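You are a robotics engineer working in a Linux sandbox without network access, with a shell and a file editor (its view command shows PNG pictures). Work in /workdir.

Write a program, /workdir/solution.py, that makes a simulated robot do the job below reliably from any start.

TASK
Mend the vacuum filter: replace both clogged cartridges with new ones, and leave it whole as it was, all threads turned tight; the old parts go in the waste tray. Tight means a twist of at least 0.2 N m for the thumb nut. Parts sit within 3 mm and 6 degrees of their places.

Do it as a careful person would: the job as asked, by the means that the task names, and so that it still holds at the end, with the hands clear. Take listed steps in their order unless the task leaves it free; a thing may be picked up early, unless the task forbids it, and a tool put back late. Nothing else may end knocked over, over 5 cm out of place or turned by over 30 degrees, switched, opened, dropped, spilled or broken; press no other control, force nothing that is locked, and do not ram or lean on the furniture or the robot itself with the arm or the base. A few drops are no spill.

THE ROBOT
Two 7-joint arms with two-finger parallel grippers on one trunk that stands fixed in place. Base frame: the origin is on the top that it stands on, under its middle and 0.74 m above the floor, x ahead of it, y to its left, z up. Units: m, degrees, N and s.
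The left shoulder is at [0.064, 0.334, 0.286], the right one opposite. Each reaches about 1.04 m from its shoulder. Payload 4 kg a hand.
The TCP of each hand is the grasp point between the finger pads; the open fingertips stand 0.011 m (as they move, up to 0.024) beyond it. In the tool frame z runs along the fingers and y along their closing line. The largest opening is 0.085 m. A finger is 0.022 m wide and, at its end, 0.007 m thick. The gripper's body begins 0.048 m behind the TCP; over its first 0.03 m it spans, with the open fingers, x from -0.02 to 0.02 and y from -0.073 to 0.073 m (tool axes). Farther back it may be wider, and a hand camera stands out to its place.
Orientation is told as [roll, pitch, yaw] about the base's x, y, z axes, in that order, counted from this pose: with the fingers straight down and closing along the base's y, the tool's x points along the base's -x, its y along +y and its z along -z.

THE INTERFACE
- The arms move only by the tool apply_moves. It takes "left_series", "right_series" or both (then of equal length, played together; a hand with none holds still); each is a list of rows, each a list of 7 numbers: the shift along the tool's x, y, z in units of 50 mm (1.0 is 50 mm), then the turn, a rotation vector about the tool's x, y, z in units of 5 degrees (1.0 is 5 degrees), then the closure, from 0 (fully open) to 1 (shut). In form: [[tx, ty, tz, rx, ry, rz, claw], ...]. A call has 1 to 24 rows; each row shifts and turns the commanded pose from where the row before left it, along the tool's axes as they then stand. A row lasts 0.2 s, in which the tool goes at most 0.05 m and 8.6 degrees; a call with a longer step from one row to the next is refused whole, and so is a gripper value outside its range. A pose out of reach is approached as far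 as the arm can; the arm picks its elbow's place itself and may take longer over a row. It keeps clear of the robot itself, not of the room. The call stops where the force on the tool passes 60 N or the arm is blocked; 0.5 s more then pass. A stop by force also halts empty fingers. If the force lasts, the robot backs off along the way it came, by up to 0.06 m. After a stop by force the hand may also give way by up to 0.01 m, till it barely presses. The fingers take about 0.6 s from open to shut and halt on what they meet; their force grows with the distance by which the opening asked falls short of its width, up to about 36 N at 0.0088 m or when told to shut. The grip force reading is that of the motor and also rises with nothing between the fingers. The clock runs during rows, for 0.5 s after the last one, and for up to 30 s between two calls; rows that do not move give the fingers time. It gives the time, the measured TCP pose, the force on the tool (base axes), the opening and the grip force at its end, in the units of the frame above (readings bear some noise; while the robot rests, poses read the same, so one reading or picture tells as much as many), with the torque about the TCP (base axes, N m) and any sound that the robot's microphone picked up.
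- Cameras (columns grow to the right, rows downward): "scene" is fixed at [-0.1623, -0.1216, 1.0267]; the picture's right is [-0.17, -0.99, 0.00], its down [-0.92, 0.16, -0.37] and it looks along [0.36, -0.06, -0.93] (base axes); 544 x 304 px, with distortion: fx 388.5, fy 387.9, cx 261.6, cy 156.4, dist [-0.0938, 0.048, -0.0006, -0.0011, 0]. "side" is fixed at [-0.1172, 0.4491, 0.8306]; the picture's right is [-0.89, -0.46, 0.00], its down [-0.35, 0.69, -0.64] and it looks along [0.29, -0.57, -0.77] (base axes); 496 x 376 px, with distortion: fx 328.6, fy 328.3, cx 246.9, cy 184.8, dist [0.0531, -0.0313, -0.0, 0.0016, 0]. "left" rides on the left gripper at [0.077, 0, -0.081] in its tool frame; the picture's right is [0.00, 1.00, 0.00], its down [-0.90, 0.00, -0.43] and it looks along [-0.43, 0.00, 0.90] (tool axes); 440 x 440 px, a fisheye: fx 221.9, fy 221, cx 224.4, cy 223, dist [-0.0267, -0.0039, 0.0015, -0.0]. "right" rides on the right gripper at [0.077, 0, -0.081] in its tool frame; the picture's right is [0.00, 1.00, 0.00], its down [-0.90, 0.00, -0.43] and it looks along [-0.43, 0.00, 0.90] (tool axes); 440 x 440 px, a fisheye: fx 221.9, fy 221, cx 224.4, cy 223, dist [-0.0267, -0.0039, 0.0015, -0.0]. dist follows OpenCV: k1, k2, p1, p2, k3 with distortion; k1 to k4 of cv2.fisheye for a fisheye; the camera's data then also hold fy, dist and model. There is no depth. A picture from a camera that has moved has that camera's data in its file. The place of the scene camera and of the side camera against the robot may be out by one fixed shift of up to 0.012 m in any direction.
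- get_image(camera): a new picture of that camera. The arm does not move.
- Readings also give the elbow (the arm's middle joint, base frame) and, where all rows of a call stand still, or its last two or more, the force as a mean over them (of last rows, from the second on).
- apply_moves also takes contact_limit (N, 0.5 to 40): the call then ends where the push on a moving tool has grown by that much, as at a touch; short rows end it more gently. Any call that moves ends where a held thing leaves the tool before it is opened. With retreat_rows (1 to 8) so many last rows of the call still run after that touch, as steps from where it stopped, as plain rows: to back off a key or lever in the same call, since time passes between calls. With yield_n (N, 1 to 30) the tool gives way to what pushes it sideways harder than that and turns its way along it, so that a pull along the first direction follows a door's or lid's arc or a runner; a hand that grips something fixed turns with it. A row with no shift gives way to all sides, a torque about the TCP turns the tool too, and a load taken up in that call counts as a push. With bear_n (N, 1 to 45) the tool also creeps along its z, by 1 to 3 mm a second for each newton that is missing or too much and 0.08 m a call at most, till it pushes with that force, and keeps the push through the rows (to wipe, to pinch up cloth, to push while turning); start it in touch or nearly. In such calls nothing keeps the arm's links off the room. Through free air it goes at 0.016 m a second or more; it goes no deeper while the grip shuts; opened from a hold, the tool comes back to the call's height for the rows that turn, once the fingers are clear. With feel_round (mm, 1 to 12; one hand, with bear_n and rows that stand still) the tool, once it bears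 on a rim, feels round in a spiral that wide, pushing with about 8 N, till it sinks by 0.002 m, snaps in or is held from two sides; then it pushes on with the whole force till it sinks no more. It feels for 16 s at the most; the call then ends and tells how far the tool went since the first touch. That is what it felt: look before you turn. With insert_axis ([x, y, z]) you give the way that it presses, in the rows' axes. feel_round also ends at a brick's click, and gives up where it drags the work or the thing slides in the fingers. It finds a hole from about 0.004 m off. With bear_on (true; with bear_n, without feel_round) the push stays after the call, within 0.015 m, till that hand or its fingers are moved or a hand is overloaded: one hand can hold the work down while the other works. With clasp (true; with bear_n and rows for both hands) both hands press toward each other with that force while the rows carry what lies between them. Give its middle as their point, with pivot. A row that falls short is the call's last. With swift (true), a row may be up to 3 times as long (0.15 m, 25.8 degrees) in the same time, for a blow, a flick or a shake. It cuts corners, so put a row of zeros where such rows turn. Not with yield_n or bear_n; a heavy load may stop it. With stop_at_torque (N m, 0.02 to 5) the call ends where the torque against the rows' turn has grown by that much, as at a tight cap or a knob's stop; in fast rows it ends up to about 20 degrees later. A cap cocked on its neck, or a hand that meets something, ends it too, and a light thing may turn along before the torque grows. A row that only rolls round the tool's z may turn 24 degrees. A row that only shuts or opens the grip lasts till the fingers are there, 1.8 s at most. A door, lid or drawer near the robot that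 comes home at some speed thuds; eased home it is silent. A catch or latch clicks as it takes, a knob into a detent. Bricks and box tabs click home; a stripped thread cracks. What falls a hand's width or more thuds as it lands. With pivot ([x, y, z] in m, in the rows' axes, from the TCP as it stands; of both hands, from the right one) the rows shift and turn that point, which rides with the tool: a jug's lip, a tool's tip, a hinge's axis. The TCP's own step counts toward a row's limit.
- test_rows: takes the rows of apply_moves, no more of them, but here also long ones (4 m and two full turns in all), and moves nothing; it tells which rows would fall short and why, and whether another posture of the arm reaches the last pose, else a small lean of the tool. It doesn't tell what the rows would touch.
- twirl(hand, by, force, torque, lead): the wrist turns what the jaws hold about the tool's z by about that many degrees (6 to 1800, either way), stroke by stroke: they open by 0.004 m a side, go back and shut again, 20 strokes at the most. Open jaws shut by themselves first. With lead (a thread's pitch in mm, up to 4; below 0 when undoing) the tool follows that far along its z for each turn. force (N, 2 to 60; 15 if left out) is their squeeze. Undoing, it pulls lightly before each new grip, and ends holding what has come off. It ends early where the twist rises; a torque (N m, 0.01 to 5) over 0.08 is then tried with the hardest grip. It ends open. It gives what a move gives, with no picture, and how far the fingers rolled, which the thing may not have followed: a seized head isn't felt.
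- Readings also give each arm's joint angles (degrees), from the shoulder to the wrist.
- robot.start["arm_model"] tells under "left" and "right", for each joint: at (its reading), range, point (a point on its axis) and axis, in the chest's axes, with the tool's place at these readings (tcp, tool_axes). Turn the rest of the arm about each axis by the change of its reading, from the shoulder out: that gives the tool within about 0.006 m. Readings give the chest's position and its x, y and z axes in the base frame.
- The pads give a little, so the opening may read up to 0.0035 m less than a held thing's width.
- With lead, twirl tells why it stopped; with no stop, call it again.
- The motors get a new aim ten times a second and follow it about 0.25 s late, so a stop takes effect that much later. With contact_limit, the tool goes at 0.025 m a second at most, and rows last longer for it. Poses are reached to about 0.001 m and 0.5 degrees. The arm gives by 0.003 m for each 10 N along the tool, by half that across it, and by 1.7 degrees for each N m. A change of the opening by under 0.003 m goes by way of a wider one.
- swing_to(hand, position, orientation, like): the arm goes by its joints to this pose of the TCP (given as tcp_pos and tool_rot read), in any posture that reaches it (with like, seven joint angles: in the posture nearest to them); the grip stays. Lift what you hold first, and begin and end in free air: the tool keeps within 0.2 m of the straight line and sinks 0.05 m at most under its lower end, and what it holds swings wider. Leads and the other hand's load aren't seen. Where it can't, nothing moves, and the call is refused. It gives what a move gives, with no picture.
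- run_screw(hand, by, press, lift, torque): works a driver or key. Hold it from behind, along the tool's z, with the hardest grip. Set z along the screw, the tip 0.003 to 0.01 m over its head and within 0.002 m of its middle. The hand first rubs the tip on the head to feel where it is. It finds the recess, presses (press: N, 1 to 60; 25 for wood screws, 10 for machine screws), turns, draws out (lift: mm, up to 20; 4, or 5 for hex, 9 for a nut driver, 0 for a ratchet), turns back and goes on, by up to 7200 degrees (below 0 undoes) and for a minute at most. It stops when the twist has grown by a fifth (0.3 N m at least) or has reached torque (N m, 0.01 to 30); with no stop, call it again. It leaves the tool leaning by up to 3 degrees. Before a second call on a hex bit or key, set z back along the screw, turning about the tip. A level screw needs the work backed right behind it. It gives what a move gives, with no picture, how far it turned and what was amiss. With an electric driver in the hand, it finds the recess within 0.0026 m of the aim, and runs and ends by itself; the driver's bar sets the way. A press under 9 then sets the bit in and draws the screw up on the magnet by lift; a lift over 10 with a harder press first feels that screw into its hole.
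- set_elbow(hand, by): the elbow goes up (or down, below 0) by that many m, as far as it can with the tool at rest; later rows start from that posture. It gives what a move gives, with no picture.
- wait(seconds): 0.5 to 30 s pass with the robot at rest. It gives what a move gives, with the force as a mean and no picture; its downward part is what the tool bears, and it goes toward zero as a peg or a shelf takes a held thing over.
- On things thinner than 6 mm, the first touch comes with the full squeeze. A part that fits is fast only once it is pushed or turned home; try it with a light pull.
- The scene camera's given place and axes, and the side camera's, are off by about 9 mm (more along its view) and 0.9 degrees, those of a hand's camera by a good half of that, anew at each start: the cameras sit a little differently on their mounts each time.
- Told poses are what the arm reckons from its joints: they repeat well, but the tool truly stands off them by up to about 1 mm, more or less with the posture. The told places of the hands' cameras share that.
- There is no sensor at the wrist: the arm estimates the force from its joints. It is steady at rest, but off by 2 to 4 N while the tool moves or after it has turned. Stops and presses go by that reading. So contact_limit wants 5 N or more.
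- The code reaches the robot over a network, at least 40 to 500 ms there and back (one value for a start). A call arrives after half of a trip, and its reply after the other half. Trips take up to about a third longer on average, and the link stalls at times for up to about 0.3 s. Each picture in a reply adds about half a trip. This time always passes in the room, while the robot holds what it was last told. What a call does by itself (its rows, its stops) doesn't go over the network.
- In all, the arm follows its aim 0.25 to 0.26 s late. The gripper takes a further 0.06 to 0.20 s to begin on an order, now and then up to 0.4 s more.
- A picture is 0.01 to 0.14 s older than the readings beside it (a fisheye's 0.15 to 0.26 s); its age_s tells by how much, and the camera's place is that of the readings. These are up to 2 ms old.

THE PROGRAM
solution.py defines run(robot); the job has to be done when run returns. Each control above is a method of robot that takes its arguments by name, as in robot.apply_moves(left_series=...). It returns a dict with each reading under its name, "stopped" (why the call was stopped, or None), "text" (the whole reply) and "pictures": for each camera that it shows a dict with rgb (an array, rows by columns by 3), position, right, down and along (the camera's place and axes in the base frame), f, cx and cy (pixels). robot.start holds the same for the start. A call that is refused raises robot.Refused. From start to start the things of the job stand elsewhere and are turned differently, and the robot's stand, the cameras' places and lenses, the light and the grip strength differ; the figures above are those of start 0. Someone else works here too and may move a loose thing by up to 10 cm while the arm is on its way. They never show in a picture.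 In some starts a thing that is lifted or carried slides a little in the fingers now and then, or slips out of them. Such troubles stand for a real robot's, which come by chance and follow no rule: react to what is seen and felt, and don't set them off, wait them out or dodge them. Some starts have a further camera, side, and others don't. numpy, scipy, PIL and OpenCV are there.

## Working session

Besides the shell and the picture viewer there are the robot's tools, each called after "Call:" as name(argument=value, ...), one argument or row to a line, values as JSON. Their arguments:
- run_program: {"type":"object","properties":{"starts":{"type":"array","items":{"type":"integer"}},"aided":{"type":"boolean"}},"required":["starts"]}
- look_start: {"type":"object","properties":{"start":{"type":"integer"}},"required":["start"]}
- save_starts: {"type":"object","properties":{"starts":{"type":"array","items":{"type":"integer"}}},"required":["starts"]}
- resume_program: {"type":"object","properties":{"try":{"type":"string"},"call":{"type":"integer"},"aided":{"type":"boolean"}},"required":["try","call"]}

Start 0 reads:
t: 0.0
left_tcp_pos: [0.3758, 0.0137, 0.3745]
left_tool_rot: [0.0, 0.0, 0.1]
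left_force: [0.0, 0.0, 0.0]
left_ft_torque: [0.0, 0.0, 0.0]
left_opening: 0.0853
left_grasp_force: 0.1
left_joint angles: [47.4, 18.3, 3.7, 71.9, -1.2, 89.8, 136.1]
left_elbow: [0.1541, 0.2361, 0.6851]
right_tcp_pos: [0.4325, -0.4754, 0.3092]
right_tool_rot: [0.0, 0.1, 0.0]
right_force: [0.0, 0.0, 0.0]
right_ft_torque: [0.0, 0.0, 0.0]
right_opening: 0.0853
right_grasp_force: 0.1
right_joint angles: [15.5, 16.0, 49.0, 92.3, -12.2, 77.4, -144.9]
right_elbow: [0.178, -0.3049, 0.6889]
chest position: [-0.0, -0.0, 0.2859]
chest axes: [[1.0, 0.0004, 0.0], [-0.0004, 1.0, 0.0], [0.0, 0.0, 1.0]]
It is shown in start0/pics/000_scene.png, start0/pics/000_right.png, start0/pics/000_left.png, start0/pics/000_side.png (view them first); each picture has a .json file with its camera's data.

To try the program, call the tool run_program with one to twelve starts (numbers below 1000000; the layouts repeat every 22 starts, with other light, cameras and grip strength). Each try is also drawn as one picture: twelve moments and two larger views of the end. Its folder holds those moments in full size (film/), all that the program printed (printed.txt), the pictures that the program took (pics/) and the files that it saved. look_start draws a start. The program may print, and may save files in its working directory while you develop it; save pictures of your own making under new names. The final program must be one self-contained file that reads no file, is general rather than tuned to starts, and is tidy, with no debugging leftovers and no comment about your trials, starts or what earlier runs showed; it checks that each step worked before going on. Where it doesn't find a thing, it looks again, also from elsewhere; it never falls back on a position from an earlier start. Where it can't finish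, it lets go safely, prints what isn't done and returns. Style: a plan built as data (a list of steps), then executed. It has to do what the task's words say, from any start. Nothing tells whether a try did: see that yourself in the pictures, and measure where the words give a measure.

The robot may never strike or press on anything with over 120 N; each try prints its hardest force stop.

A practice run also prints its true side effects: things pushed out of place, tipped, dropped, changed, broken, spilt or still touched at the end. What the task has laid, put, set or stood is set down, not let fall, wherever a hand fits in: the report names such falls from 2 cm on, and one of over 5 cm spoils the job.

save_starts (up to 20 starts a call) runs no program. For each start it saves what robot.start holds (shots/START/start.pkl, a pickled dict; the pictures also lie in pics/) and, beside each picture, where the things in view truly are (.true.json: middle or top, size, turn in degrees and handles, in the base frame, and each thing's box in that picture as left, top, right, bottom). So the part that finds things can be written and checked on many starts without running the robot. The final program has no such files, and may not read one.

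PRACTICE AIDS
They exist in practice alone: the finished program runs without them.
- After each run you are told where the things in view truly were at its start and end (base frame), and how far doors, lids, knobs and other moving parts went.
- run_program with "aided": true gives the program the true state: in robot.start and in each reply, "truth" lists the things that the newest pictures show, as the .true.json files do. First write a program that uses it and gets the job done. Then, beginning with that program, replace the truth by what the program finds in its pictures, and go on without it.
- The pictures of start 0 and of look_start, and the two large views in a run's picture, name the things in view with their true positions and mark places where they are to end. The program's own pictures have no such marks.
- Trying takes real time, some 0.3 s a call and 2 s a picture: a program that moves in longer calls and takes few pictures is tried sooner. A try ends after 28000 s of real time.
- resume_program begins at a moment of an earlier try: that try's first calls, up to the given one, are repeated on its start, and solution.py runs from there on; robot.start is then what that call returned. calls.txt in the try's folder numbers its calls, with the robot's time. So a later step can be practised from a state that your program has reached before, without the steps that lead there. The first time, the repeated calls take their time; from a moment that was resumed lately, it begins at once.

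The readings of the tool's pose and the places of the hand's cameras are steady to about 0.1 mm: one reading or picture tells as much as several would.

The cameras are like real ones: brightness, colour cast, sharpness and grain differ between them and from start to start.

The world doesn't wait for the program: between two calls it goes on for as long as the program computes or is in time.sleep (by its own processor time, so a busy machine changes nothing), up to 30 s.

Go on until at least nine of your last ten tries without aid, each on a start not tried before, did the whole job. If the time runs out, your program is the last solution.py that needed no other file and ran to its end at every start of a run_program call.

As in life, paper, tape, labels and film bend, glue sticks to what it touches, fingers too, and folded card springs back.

```bash
cd /workdir; ls -laR . | head -50; cat start0/pics/*.json; nproc; free -g; python3 -c "import cv2,scipy,numpy;print(cv2.__version__,scipy.__version__,numpy.__version__)"
```

```text
.:
total 16
drwxr-xr-x  4 agent agent 4096 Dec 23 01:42 .
drwxr-xr-x 22 root  root  4096 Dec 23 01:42 ..
drwxr-xr-x  2 agent agent 4096 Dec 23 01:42 pics
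drwxr-xr-x  3 agent agent 4096 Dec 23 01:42 start0

./pics:
total 8
drwxr-xr-x 2 agent agent 4096 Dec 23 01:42 .
drwxr-xr-x 4 agent agent 4096 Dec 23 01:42 ..

./start0:
total 12
drwxr-xr-x 3 agent agent 4096 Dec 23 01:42 .
drwxr-xr-x 4 agent agent 4096 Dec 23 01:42 ..
drwxr-xr-x 2 agent agent 4096 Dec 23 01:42 pics

./start0/pics:
total 1068
drwxr-xr-x 2 agent agent   4096 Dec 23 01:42 .
drwxr-xr-x 3 agent agent   4096 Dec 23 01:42 ..
-rw-r--r-- 1 agent agent    272 Jan  1  1970 000_left.json
-rw-r--r-- 1 agent agent 246460 Jan  1  1970 000_left.png
-rw-r--r-- 1 agent agent    269 Jan  1  1970 000_right.json
-rw-r--r-- 1 agent agent 272911 Jan  1  1970 000_right.png
-rw-r--r-- 1 agent agent    280 Jan  1  1970 000_scene.json
-rw-r--r-- 1 agent agent 252405 Jan  1  1970 000_scene.png
-rw-r--r-- 1 agent agent    275 Jan  1  1970 000_side.json
-rw-r--r-- 1 agent agent 290064 Jan  1  1970 000_side.png
{"position": [0.2989, 0.0134, 0.4566], "right": [-0.0005, 1.0, -0.0006], "down": [0.9024, 0.0007, 0.4309], "along": [0.4309, -0.0003, -0.9024], "f": 221.9, "cx": 224.4, "cy": 223.0, "fy": 221.0, "dist": [-0.0267, -0.0039, 0.0015, -0.0], "model": "fisheye", "age_s": 0.199}{"position": [0.3554, -0.475, 0.3894], "right": [-0.0001, 1.0, -0.001], "down": [0.903, 0.0005, 0.4296], "along": [0.4296, -0.0009, -0.903], "f": 221.9, "cx": 224.4, "cy": 223.0, "fy": 221.0, "dist": [-0.0267, -0.0039, 0.0015, -0.0], "model": "fisheye", "age_s": 0.174}{"position": [-0.1623, -0.1216, 1.0267], "right": [-0.1681, -0.9858, 0.0], "down": [-0.9169, 0.1564, -0.3672], "along": [0.3619, -0.0617, -0.9302], "f": 388.5, "cx": 261.6, "cy": 156.4, "fy": 387.9, "dist": [-0.0938, 0.048, -0.0006, -0.0011, 0], "model": "radial", "age_s": 0.089}{"position": [-0.1172, 0.4491, 0.8306], "right": [-0.8899, -0.4561,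 0.0], "down": [-0.3511, 0.685, -0.6383], "along": [0.2911, -0.5681, -0.7698], "f": 328.6, "cx": 246.9, "cy": 184.8, "fy": 328.3, "dist": [0.0531, -0.0313, -0.0, 0.0016, 0], "model": "radial", "age_s": 0.099}2
               total        used        free      shared  buff/cache   available
Mem:               3           0           3           0           0           3
Swap:              0           0           0
4.12.0 1.16.1 2.3.5
```

View /workdir/start0/pics/000_scene.png

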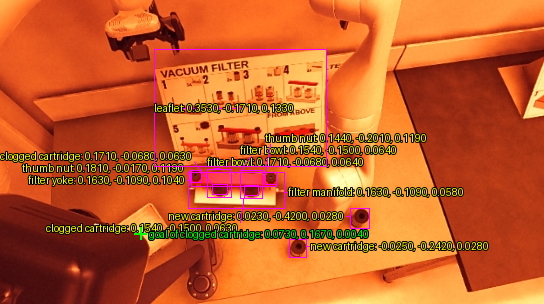

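View /workdir/start0/pics/000_side.png

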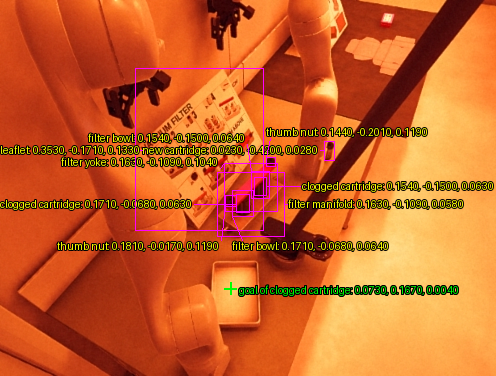

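View /workdir/start0/pics/000_left.png

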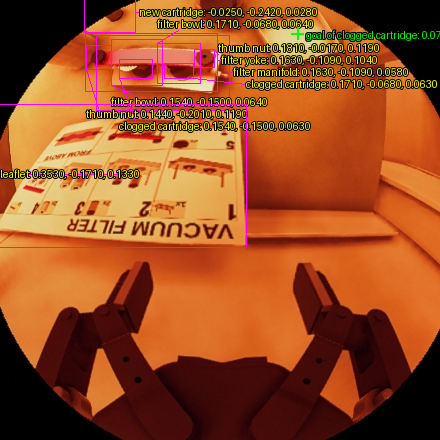

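View /workdir/start0/pics/000_right.png

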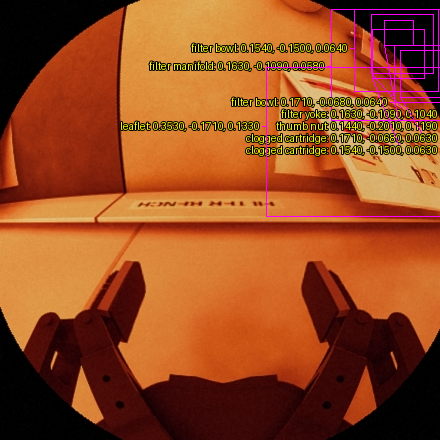

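Call:
save_starts(
  starts=[0,1,2,3,4,5,6,7,8,9,10,11,12,13,14,15,16,17,18,19],
)

```text
shots/0: start.pkl, pics/000_scene.true.json, pics/000_right.true.json, pics/000_left.true.json, pics/000_side.true.json
shots/1: start.pkl, pics/000_scene.true.json, pics/000_right.true.json, pics/000_left.true.json, pics/000_side.true.json
shots/2: start.pkl, pics/000_scene.true.json, pics/000_right.true.json, pics/000_left.true.json, pics/000_side.true.json
shots/3: start.pkl, pics/000_scene.true.json, pics/000_right.true.json, pics/000_left.true.json, pics/000_side.true.json
shots/4: start.pkl, pics/000_scene.true.json, pics/000_right.true.json, pics/000_left.true.json, pics/000_side.true.json
shots/5: start.pkl, pics/000_scene.true.json, pics/000_right.true.json, pics/000_left.true.json, pics/000_side.true.json
shots/6: start.pkl, pics/000_scene.true.json, pics/000_right.true.json, pics/000_left.true.json, pics/000_side.true.json
shots/7: start.pkl, pics/000_scene.true.json, pics/000_right.true.json, pics/000_left.true.json, pics/000_side.true.json
shots/8: start.pkl, pics/000_scene.true.json, pics/000_right.true.json, pics/000_left.true.json, pics/000_side.true.json
shots/9: start.pkl, pics/000_scene.true.json, pics/000_right.true.json, pics/000_left.true.json, pics/000_side.true.json
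shots/10: start.pkl, pics/000_scene.true.json, pics/000_right.true.json, pics/000_left.true.json, pics/000_side.true.json
shots/11: start.pkl, pics/000_scene.true.json, pics/000_right.true.json, pics/000_left.true.json, pics/000_side.true.json
shots/12: start.pkl, pics/000_scene.true.json, pics/000_right.true.json, pics/000_left.true.json, pics/000_side.true.json
shots/13: start.pkl, pics/000_scene.true.json, pics/000_right.true.json, pics/000_left.true.json, pics/000_side.true.json
shots/14: start.pkl, pics/000_scene.true.json, pics/000_right.true.json, pics/000_left.true.json, pics/000_side.true.json
shots/15: start.pkl, pics/000_scene.true.json, pics/000_right.true.json, pics/000_left.true.json, pics/000_side.true.json
shots/16: start.pkl, pics/000_scene.true.json, pics/000_right.true.json, pics/000_left.true.json, pics/000_side.true.json
shots/17: start.pkl, pics/000_scene.true.json, pics/000_right.true.json, pics/000_left.true.json, pics/000_side.true.json
shots/18: start.pkl, pics/000_scene.true.json, pics/000_right.true.json, pics/000_left.true.json, pics/000_side.true.json
shots/19: start.pkl, pics/000_scene.true.json, pics/000_right.true.json, pics/000_left.true.json, pics/000_side.true.json
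```

Call:
save_starts(
  starts=[20,21,22,23,24,25,26,27,28,29,30,31,32,33,34,35,36,37,38,39],
)

```text
shots/20: start.pkl, pics/000_scene.true.json, pics/000_right.true.json, pics/000_left.true.json, pics/000_side.true.json
shots/21: start.pkl, pics/000_scene.true.json, pics/000_right.true.json, pics/000_left.true.json, pics/000_side.true.json
shots/22: start.pkl, pics/000_scene.true.json, pics/000_right.true.json, pics/000_left.true.json, pics/000_side.true.json
shots/23: start.pkl, pics/000_scene.true.json, pics/000_right.true.json, pics/000_left.true.json, pics/000_side.true.json
shots/24: start.pkl, pics/000_scene.true.json, pics/000_right.true.json, pics/000_left.true.json, pics/000_side.true.json
shots/25: start.pkl, pics/000_scene.true.json, pics/000_right.true.json, pics/000_left.true.json, pics/000_side.true.json
shots/26: start.pkl, pics/000_scene.true.json, pics/000_right.true.json, pics/000_left.true.json, pics/000_side.true.json
shots/27: start.pkl, pics/000_scene.true.json, pics/000_right.true.json, pics/000_left.true.json, pics/000_side.true.json
shots/28: start.pkl, pics/000_scene.true.json, pics/000_right.true.json, pics/000_left.true.json, pics/000_side.true.json
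shots/29: start.pkl, pics/000_scene.true.json, pics/000_right.true.json, pics/000_left.true.json, pics/000_side.true.json
shots/30: start.pkl, pics/000_scene.true.json, pics/000_right.true.json, pics/000_left.true.json, pics/000_side.true.json
shots/31: start.pkl, pics/000_scene.true.json, pics/000_right.true.json, pics/000_left.true.json, pics/000_side.true.json
shots/32: start.pkl, pics/000_scene.true.json, pics/000_right.true.json, pics/000_left.true.json, pics/000_side.true.json
shots/33: start.pkl, pics/000_scene.true.json, pics/000_right.true.json, pics/000_left.true.json, pics/000_side.true.json
shots/34: start.pkl, pics/000_scene.true.json, pics/000_right.true.json, pics/000_left.true.json, pics/000_side.true.json
shots/35: start.pkl, pics/000_scene.true.json, pics/000_right.true.json, pics/000_left.true.json, pics/000_side.true.json
shots/36: start.pkl, pics/000_scene.true.json, pics/000_right.true.json, pics/000_left.true.json, pics/000_side.true.json
shots/37: start.pkl, pics/000_scene.true.json, pics/000_right.true.json, pics/000_left.true.json, pics/000_side.true.json
shots/38: start.pkl, pics/000_scene.true.json, pics/000_right.true.json, pics/000_left.true.json, pics/000_side.true.json
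shots/39: start.pkl, pics/000_scene.true.json, pics/000_right.true.json, pics/000_left.true.json, pics/000_side.true.json
```

```bash
cd /workdir; ls shots/0 shots/0/pics; python3 -m json.tool --compact shots/0/pics/000_scene.true.json; python3 -c "
import pickle
s=pickle.load(open('shots/0/start.pkl','rb'))
for k,v in s.items():
    if k=='pictures':
        for c,p in v.items(): print(c,{a:(b if a!='rgb' else b.shape) for a,b in p.items()})
    else: print(k,repr(v))
"; pip list 2>/dev/null; which gcc g++ cc clang
```

```text
shots/0:
pics
start.pkl

shots/0/pics:
000_left.json
000_left.png
000_left.true.json
000_right.json
000_right.png
000_right.true.json
000_scene.json
000_scene.png
000_scene.true.json
000_side.json
000_side.png
000_side.true.json
{"time_s":0.0,"things":[{"name":"filter manifold","centre":[0.163,-0.109,0.058],"size":[0.264,0.09,0.116],"yaw":-101.0,"tilt":0,"foot_top_z":[0.0,0.116],"box":[188,172,284,208]},{"name":"new cartridge","centre":[-0.025,-0.242,0.028],"size":[0.038,0.038,0.056],"yaw":-100.0,"tilt":0,"foot_top_z":[0.0,0.056],"box":[289,239,306,257]},{"name":"filter bowl","centre":[0.171,-0.068,0.064],"size":[0.056,0.056,0.068],"yaw":-101.0,"tilt":0,"foot_top_z":[0.03,0.098],"box":[207,169,231,197]},{"name":"new cartridge","centre":[0.023,-0.42,0.028],"size":[0.038,0.038,0.056],"yaw":-100.0,"tilt":0,"foot_top_z":[0.0,0.056],"box":[350,208,369,228]},{"name":"filter bowl","centre":[0.154,-0.15,0.064],"size":[0.056,0.056,0.068],"yaw":-101.0,"tilt":0,"foot_top_z":[0.03,0.098],"box":[240,170,262,198]},{"name":"filter yoke","centre":[0.163,-0.109,0.104],"size":[0.216,0.028,0.012],"yaw":-101.0,"tilt":0,"foot_top_z":[0.098,0.11],"box":[191,172,276,186]},{"name":"thumb nut","centre":[0.181,-0.017,0.119],"size":[0.027,0.027,0.018],"yaw":-101.0,"tilt":0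,"foot_top_z":[0.11,0.128],"box":[190,170,201,182]},{"name":"thumb nut","centre":[0.144,-0.201,0.119],"size":[0.027,0.027,0.018],"yaw":-101.0,"tilt":0,"foot_top_z":[0.11,0.128],"box":[265,172,276,184]},{"name":"clogged cartridge","centre":[0.171,-0.068,0.063],"size":[0.038,0.038,0.056],"yaw":-101.0,"tilt":0,"foot_top_z":[0.035,0.091],"box":[212,184,227,194]},{"name":"clogged cartridge","centre":[0.154,-0.15,0.063],"size":[0.038,0.038,0.056],"yaw":-101.0,"tilt":0,"foot_top_z":[0.035,0.091],"box":[244,185,258,195]},{"name":"waste tray","top":[0.073,0.167,0.004],"size":[0.144,0.104],"yaw":-62.0},{"name":"leaflet","centre":[0.353,-0.171,0.133],"size":[0.42,0.193,0.265],"yaw":-92.0,"tilt":0,"foot_top_z":[0.0,0.265],"box":[154,49,326,166]}]}
stopped None
text 't: 0.0\nleft_tcp_pos: [0.3758, 0.0137, 0.3745]\nleft_tool_rot: [0.0, 0.0, 0.1]\nleft_force: [0.0, 0.0, 0.0]\nleft_ft_torque: [0.0, 0.0, 0.0]\nleft_opening: 0.0853\nleft_grasp_force: 0.1\nleft_joint angles: [47.4, 18.3, 3.7, 71.9, -1.2, 89.8, 136.1]\nleft_elbow: [0.1541, 0.2361, 0.6851]\nright_tcp_pos: [0.4325, -0.4754, 0.3092]\nright_tool_rot: [0.0, 0.1, 0.0]\nright_force: [0.0, 0.0, 0.0]\nright_ft_torque: [0.0, 0.0, 0.0]\nright_opening: 0.0853\nright_grasp_force: 0.1\nright_joint angles: [15.5, 16.0, 49.0, 92.3, -12.2, 77.4, -144.9]\nright_elbow: [0.178, -0.3049, 0.6889]\nchest position: [-0.0, -0.0, 0.2859]\nchest axes: [[1.0, 0.0004, 0.0], [-0.0004, 1.0, 0.0], [0.0, 0.0, 1.0]]'
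t 0.0
left_tcp_pos [0.3758, 0.0137, 0.3745]
left_tool_rot [0.0, 0.0, 0.1]
left_force [0.0, 0.0, 0.0]
left_ft_torque [0.0, 0.0, 0.0]
left_opening 0.0853
left_grasp_force 0.1
left_joint angles [47.4, 18.3, 3.7, 71.9, -1.2, 89.8, 136.1]
left_elbow [0.1541, 0.2361, 0.6851]
right_tcp_pos [0.4325, -0.4754, 0.3092]
right_tool_rot [0.0, 0.1, 0.0]
right_force [0.0, 0.0, 0.0]
right_ft_torque [0.0, 0.0, 0.0]
right_opening 0.0853
right_grasp_force 0.1
right_joint angles [15.5, 16.0, 49.0, 92.3, -12.2, 77.4, -144.9]
right_elbow [0.178, -0.3049, 0.6889]
chest position [-0.0, -0.0, 0.2859]
chest axes [[1.0, 0.0004, 0.0], [-0.0004, 1.0, 0.0], [0.0, 0.0, 1.0]]
scene {'position': array([-0.1623, -0.1216,  1.0267]), 'right': array([-0.1681, -0.9858,  0.    ]), 'down': array([-0.9169,  0.1564, -0.3672]), 'along': array([ 0.3619, -0.0617, -0.9302]), 'f': 388.5, 'cx': 261.6, 'cy': 156.4, 'fy': 387.9, 'dist': array([-0.0938,  0.048 , -0.0006, -0.0011,  0.    ]), 'model': 'radial', 'age_s': 0.089, 'rgb': (304, 544, 3)}
right {'position': array([ 0.3554, -0.475 ,  0.3894]), 'right': array([-1.e-04,  1.e+00, -1.e-03]), 'down': array([9.030e-01, 5.000e-04, 4.296e-01]), 'along': array([ 4.296e-01, -9.000e-04, -9.030e-01]), 'f': 221.9, 'cx': 224.4, 'cy': 223.0, 'fy': 221.0, 'dist': array([-0.0267, -0.0039,  0.0015, -0.    ]), 'model': 'fisheye', 'age_s': 0.174, 'rgb': (440, 440, 3)}
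left {'position': array([0.2989, 0.0134, 0.4566]), 'right': array([-5.e-04,  1.e+00, -6.e-04]), 'down': array([9.024e-01, 7.000e-04, 4.309e-01]), 'along': array([ 4.309e-01, -3.000e-04, -9.024e-01]), 'f': 221.9, 'cx': 224.4, 'cy': 223.0, 'fy': 221.0, 'dist': array([-0.0267, -0.0039,  0.0015, -0.    ]), 'model': 'fisheye', 'age_s': 0.199, 'rgb': (440, 440, 3)}
side {'position': array([-0.1172,  0.4491,  0.8306]), 'right': array([-0.8899, -0.4561,  0.    ]), 'down': array([-0.3511,  0.685 , -0.6383]), 'along': array([ 0.2911, -0.5681, -0.7698]), 'f': 328.6, 'cx': 246.9, 'cy': 184.8, 'fy': 328.3, 'dist': array([ 0.0531, -0.0313, -0.    ,  0.0016,  0.    ]), 'model': 'radial', 'age_s': 0.099, 'rgb': (376, 496, 3)}
arm_model {'left': {'at': [47.37, 18.33, 3.72, 71.9, -1.18, 89.8, 136.13], 'range': [[-175.0, 175.0], [-126.0, 126.0], [-175.0, 175.0], [2.0, 145.0], [-175.0, 175.0], [-117.0, 117.0], [-175.0, 175.0]], 'point': [[0.06, 0.33, -0.1283], [0.064, 0.3336, 0.0], [0.1135, 0.2893, 0.1997], [0.1539, 0.236, 0.3993], [0.2998, 0.087, 0.3985], [0.3761, 0.0135, 0.3981], [0.3759, 0.0134, 0.2306]], 'axis': [[0.0, 0.0, -1.0], [0.7357, 0.6773, 0.0], [0.213, -0.2314, 0.9492], [0.6925, 0.7211, 0.0204], [0.7213, -0.6926, -0.0035], [0.6926, 0.7213, -0.0002], [-0.0001, -0.0001, -1.0]], 'slides': [False, False, False, False, False, False, False], 'tcp': [0.3759, 0.0134, 0.0886], 'tool_axes': [[-1.0, -0.0005, 0.0001], [-0.0005, 1.0, -0.0001], [-0.0001, -0.0001, -1.0]]}, 'right': {'at': [15.52, 15.99, 48.98, 92.33, -12.24, 77.36, -144.92], 'range': [[-175.0, 175.0], [-126.0, 126.0], [-175.0, 175.0], [2.0, 145.0], [-175.0, 175.0], [-117.0, 117.0], [-175.0, 175.0]], 'point': [[0.06, -0.33, -0.1283], [0.0614, -0.3352, 0.0], [0.119, -0.3258, 0.2023], [0.1782, -0.305, 0.4032], [0.3479, -0.4166,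 0.3561], [0.4326, -0.4759, 0.3328], [0.4324, -0.4758, 0.1653]], 'axis': [[0.0, 0.0, 1.0], [-0.2676, 0.9635, 0.0], [-0.2654, -0.0737, -0.9613], [0.5232, 0.8265, -0.2078], [-0.7983, 0.5607, 0.2198], [0.5745, 0.8185, -0.001], [0.0014, 0.0002, 1.0]], 'slides': [False, False, False, False, False, False, False], 'tcp': [0.4322, -0.4758, 0.0233], 'tool_axes': [[-1.0, -0.0002, 0.0014], [-0.0002, 1.0, -0.0002], [-0.0014, -0.0002, -1.0]]}}which: no gcc in (/usr/local/sbin:/usr/local/bin:/usr/sbin:/usr/bin:/sbin:/bin)
which: no g++ in (/usr/local/sbin:/usr/local/bin:/usr/sbin:/usr/bin:/sbin:/bin)
which: no cc in (/usr/local/sbin:/usr/local/bin:/usr/sbin:/usr/bin:/sbin:/bin)
which: no clang in (/usr/local/sbin:/usr/local/bin:/usr/sbin:/usr/bin:/sbin:/bin)
```

```bash
cd /workdir; mkdir -p v; python3 -c "
import cv2,numpy as np
for n,rg in enumerate([range(0,12),range(12,24)]):
    ims=[]
    for i in rg:
        im=cv2.imread(f'shots/{i}/pics/000_scene.png'); print(i,im.shape)
        im=cv2.resize(im,(544,304)); cv2.putText(im,str(i),(5,20),0,0.7,(0,255,0),2); ims.append(im)
    cv2.imwrite(f'v/sc{n}.png',np.vstack([np.hstack(ims[j:j+3]) for j in range(0,12,3)]))
"
```

```text
0 (304, 544, 3)
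1 (304, 544, 3)
2 (304, 544, 3)
3 (304, 544, 3)
4 (304, 544, 3)
5 (304, 544, 3)
6 (304, 544, 3)
7 (304, 544, 3)
8 (304, 544, 3)
9 (304, 544, 3)
10 (304, 544, 3)
11 (304, 544, 3)
12 (304, 544, 3)
13 (304, 544, 3)
14 (304, 544, 3)
15 (304, 544, 3)
16 (304, 544, 3)
17 (304, 544, 3)
18 (304, 544, 3)
19 (304, 544, 3)
20 (304, 544, 3)
21 (304, 544, 3)
22 (304, 544, 3)
23 (304, 544, 3)
```

View /workdir/v/sc0.png

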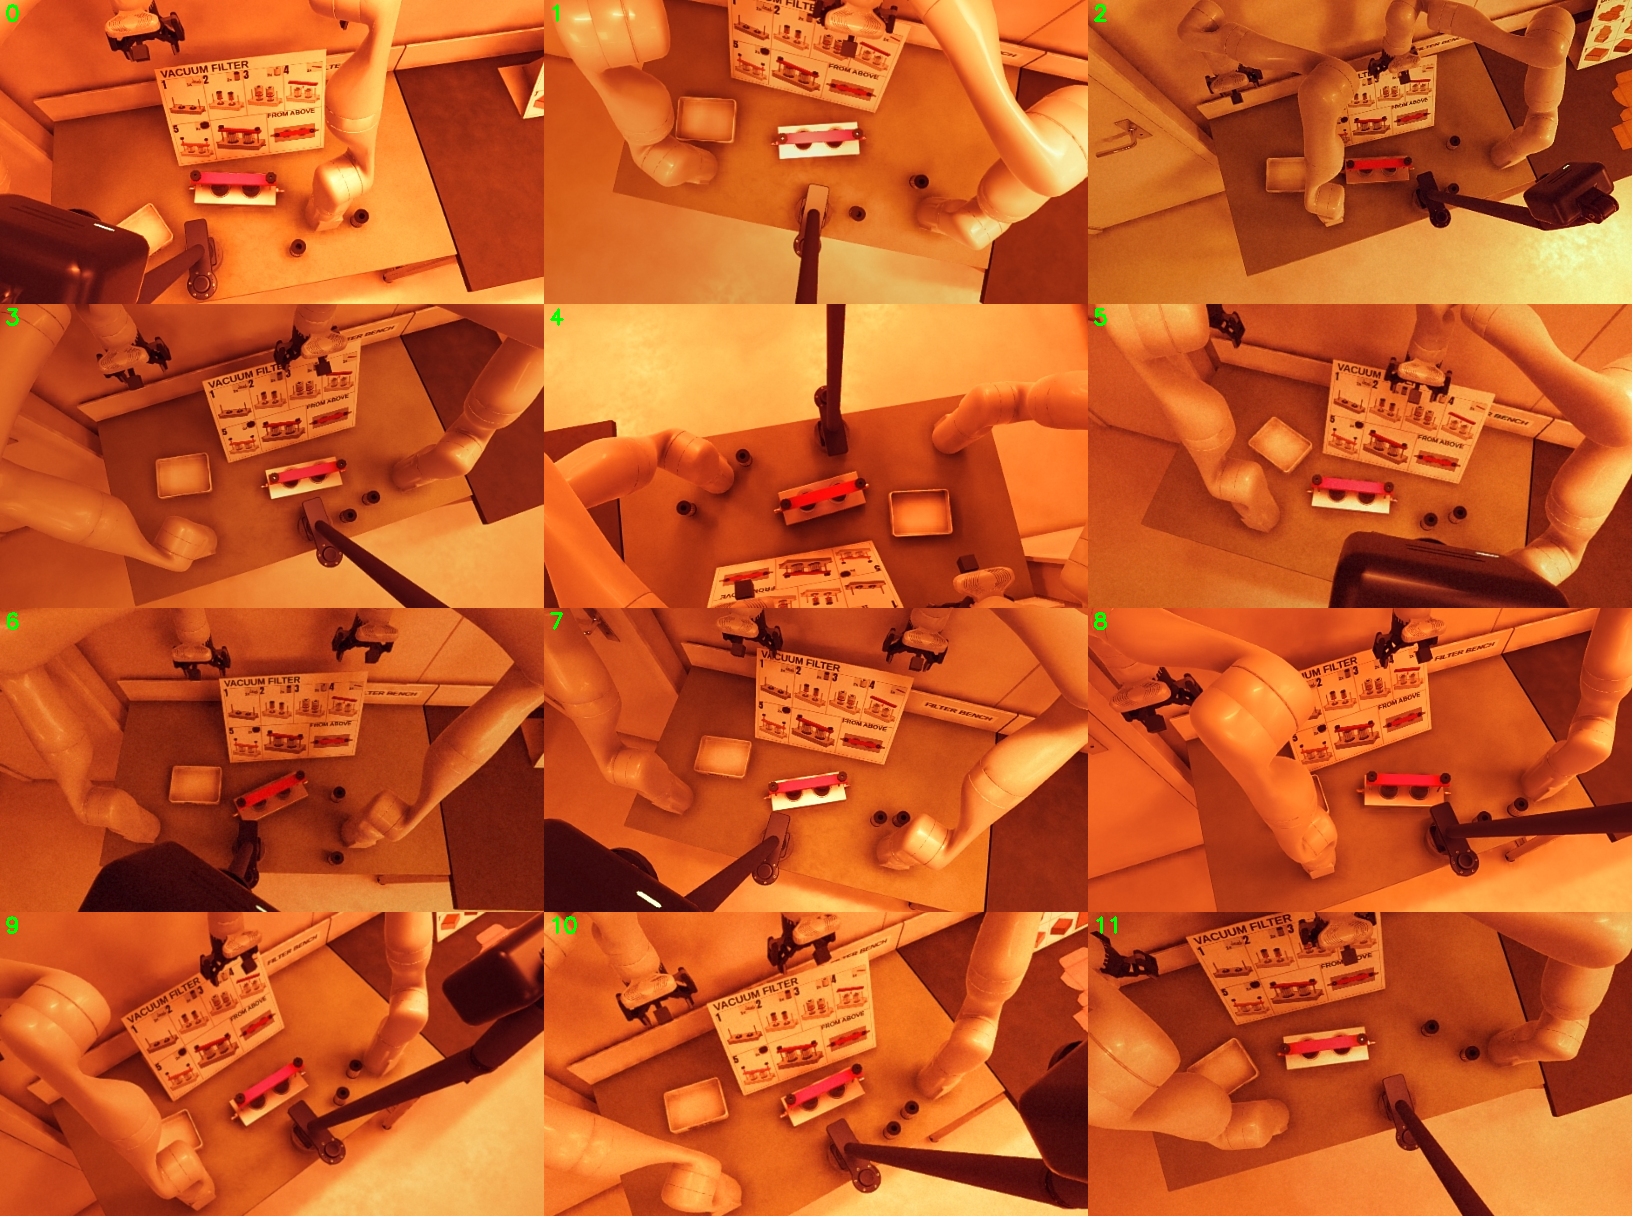

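View /workdir/v/sc1.png

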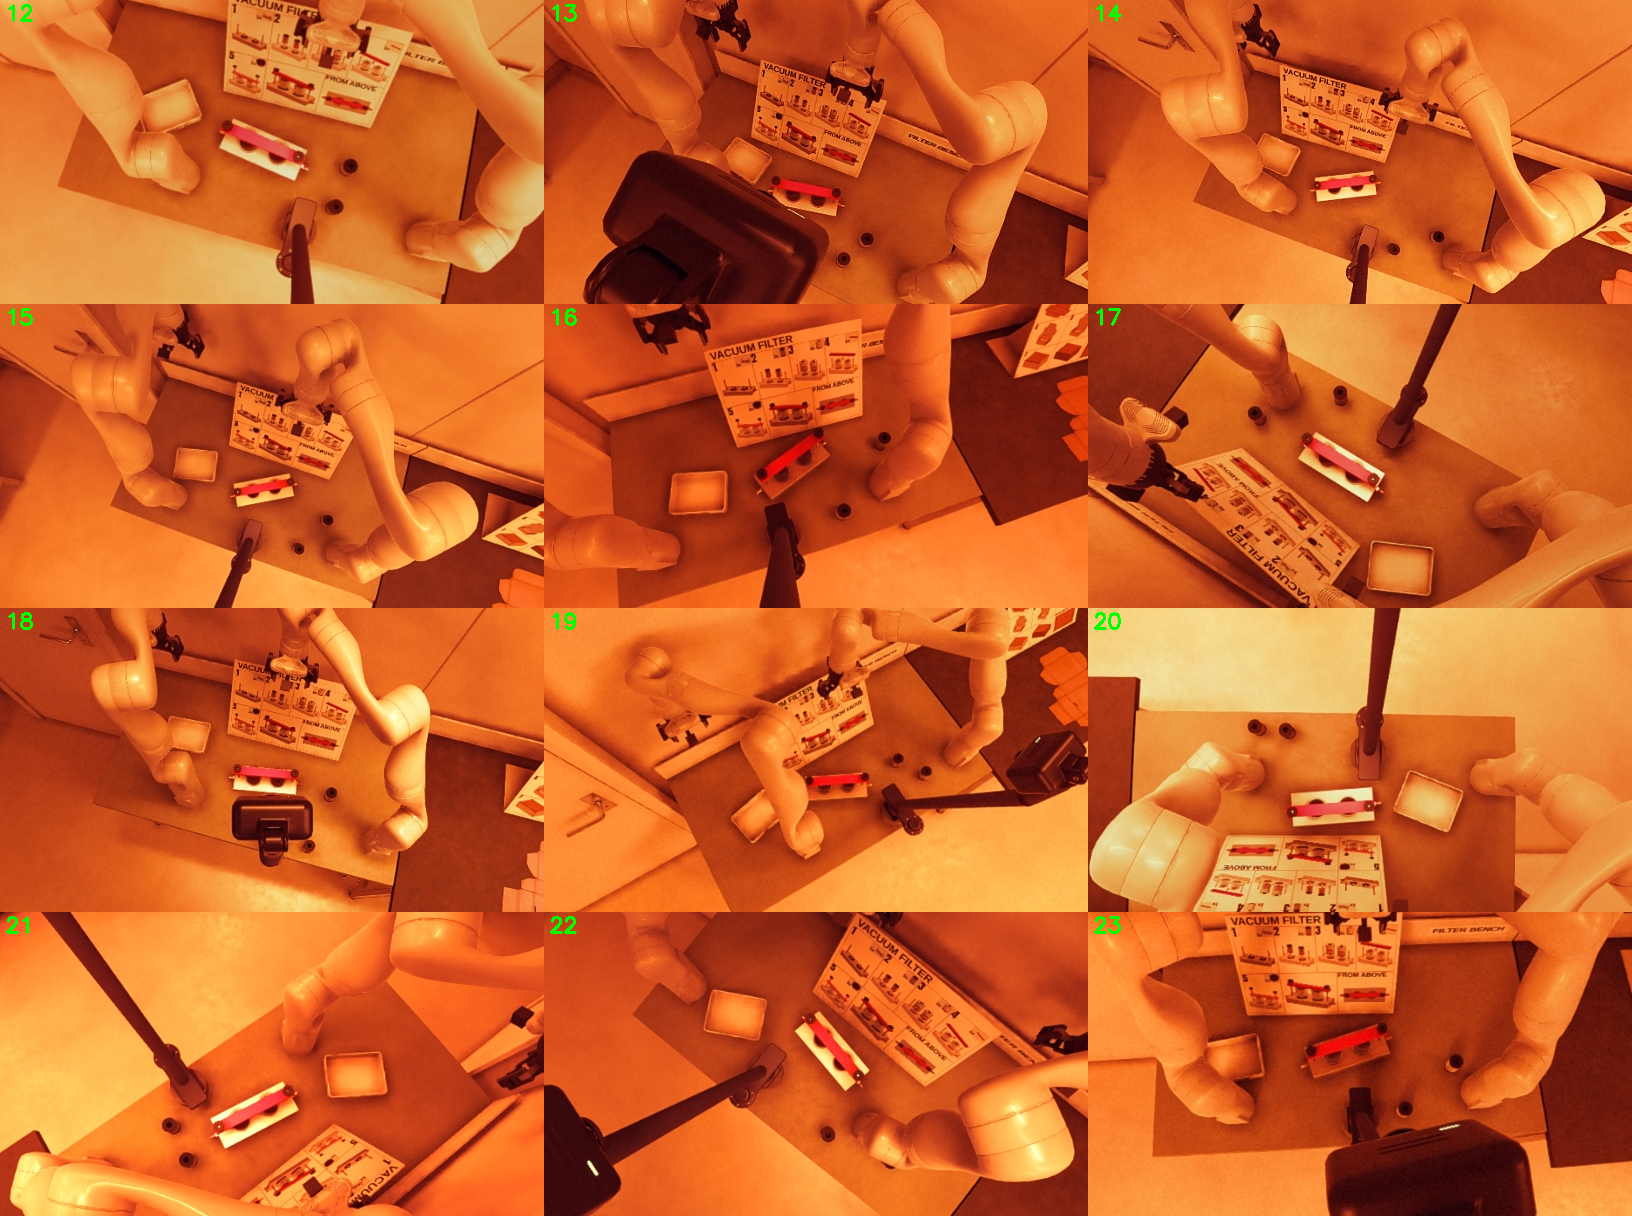

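```bash
cd /workdir; cat > tab.py <<'E'
import json,glob,pickle,sys
def truth(i):
    seen={}
    for f in glob.glob(f'shots/{i}/pics/*.true.json'):
        for t in json.load(open(f))['things']:
            p=t.get('centre',t.get('top'))
            seen[(t['name'],tuple(p))]=t
    return list(seen.values())
if __name__=='__main__':
  names=set()
  for i in range(40):
    T=truth(i); s=pickle.load(open(f'shots/{i}/start.pkl','rb'))
    o=f'{i:2d} '
    for n in ['filter manifold','waste tray','leaflet','new cartridge']:
        for t in T:
            names.add((t['name'],tuple(t['size'])))
            if t['name']==n:
                p=t.get('centre',t.get('top')); o+=f"{n[0]}({p[0]:.3f},{p[1]:.3f}"+(f",{t['yaw']:.0f}) " if n[0]!='n' else ') ')
    print(o,'side' in s['pictures'],[round(x,2) for x in s['left_tcp_pos']+s['right_tcp_pos']])
  print(sorted(names))
E
python3 tab.py; python3 -c "
import pickle
for i in range(0,40,3):
    s=pickle.load(open(f'shots/{i}/start.pkl','rb')); print(i,s['chest position'],s['left_joint angles'],s['right_joint angles'],s['left_tool_rot'],s['pictures']['scene']['position'],s['pictures']['left']['f'])
"; python3 -c "import pkgutil;print([m.name for m in pkgutil.iter_modules() if 'packages' in str(m.module_finder)])"
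```

```text
 0 f(0.163,-0.109,-101) w(0.073,0.167,-62) l(0.353,-0.171,-92) n(-0.025,-0.242) n(0.023,-0.420)  True [0.38, 0.01, 0.37, 0.43, -0.48, 0.31]
0 [-0.0, -0.0, 0.2859] [47.4, 18.3, 3.7, 71.9, -1.2, 89.8, 136.1] [15.5, 16.0, 49.0, 92.3, -12.2, 77.4, -144.9] [0.0, 0.0, 0.1] [-0.1623 -0.1216  1.0267] 221.9
3 [-0.0001, -0.0001, 0.2858] [-47.6, 31.2, -82.0, 89.6, 30.9, 86.1, 144.6] [32.5, 15.5, -11.2, 88.5, 3.0, 76.3, 136.0] [-0.1, -0.1, 0.0] [0.002  0.1707 0.982 ] 221.9
6 [0.0001, 0.0001, 0.286] [4.3, 22.2, -34.3, 87.5, 12.7, 74.3, 139.9] [-40.7, 33.5, -81.4, 85.0, 33.1, 89.4, 140.6] [0.0, 0.1, 0.0] [-0.0997 -0.0516  0.9971] 221.9
9 [0.0001, -0.0001, 0.2858] [-1.3, 14.1, 29.2, 77.8, -6.8, 89.8, -150.3] [42.9, 18.3, -2.0, 80.5, 0.6, 81.2, 135.1] [0.0, 0.0, 0.0] [-0.1578  0.2769  1.0419] 221.9
12 [-0.0001, -0.0, 0.2859] [-13.9, 15.1, 27.3, 82.2, -6.9, 84.4, -139.1] [52.7, 25.6, 4.2, 76.5, -1.9, 77.9, 131.5] [0.0, 0.0, 0.0] [-0.0191  0.0674  1.033 ] 221.9
15 [-0.0, -0.0001, 0.2857] [19.2, 19.6, 38.2, 84.0, -12.1, 80.5, -160.6] [44.0, 17.0, 0.5, 72.0, -0.2, 90.9, 136.4] [0.0, -0.1, 0.0] [0.0683 0.007  1.0771] 221.9
18 [-0.0, -0.0001, 0.2856] [-13.9, 1.1, 9.9, 92.4, -0.2, 86.5, -156.1] [56.3, 27.4, 7.6, 57.7, -3.5, 95.0, 130.2] [0.0, 0.0, 0.0] [-0.2334 -0.0135  1.31  ] 221.9
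21 [0.0002, 0.0001, 0.2859] [-3.1, 19.9, 39.4, 80.1, -12.5, 84.5, -137.9] [46.6, 37.1, 0.9, 55.0, -0.5, 87.9, 134.2] [-0.1, 0.1, -0.1] [0.3106 0.0209 1.0488] 221.9
24 [0.0001, 0.0001, 0.2859] [-9.0, 13.8, 27.9, 83.8, -6.4, 84.1, -143.1] [48.8, 21.6, 2.4, 75.6, -0.9, 82.8, 133.5] [0.0, 0.0, 0.0] [-0.3436  0.276   1.3386] 221.9
27 [0.0001, 0.0001, 0.2857] [-4.2, 3.1, 19.3, 93.1, -1.1, 84.0, -156.4] [51.6, 28.4, -0.2, 77.3, 0.1, 74.1, 128.2] [0.0, 0.0, 0.0] [-0.1294  0.1821  1.0223] 221.9
30 [0.0001, -0.0, 0.2858] [-0.7, 6.8, 30.8, 86.5, -3.5, 87.5, -148.5] [49.8, 21.5, 3.6, 69.3, -1.3, 89.2, 133.6] [0.0, 0.0, 0.0] [0.0224 0.0476 1.0979] 221.9
33 [-0.0001, 0.0001, 0.2856] [0.4, 16.4, 35.0, 87.0, -9.4, 79.8, -144.8] [52.5, 25.2, 4.2, 76.1, -1.8, 78.8, 131.7] [-0.1, 0.2, 0.0] [-0.1159  0.0395  1.0366] 221.9
36 [-0.0001, -0.0, 0.2859] [16.6, 22.6, 57.8, 91.4, -19.6, 77.0, -136.4] [50.9, 26.4, 0.1, 74.5, -0.1, 79.1, 129.3] [-0.2, 0.0, 0.0] [ 0.0359 -0.1131  1.06  ] 221.9
39 [0.0001, 0.0001, 0.2857] [6.9, 18.6, -29.5, 79.0, 9.0, 84.8, 144.1] [113.9, -27.7, 71.9, 99.4, 26.4, 90.0, 135.7] [0.0, 0.0, 0.0] [0.0724 0.1797 0.9714] 221.9
['OpenGL', 'PIL', 'absl', 'etils', 'fsspec', 'glfw', 'importlib_resources', 'mujoco', 'numpy', 'scipy', 'typing_extensions', 'zipp']Traceback (most recent call last):
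  File "/workdir/tab.py", line 16, in <module>
    names.add((t['name'],tuple(t['size'])))
                               ~^^^^^^^^
KeyError: 'size'
```

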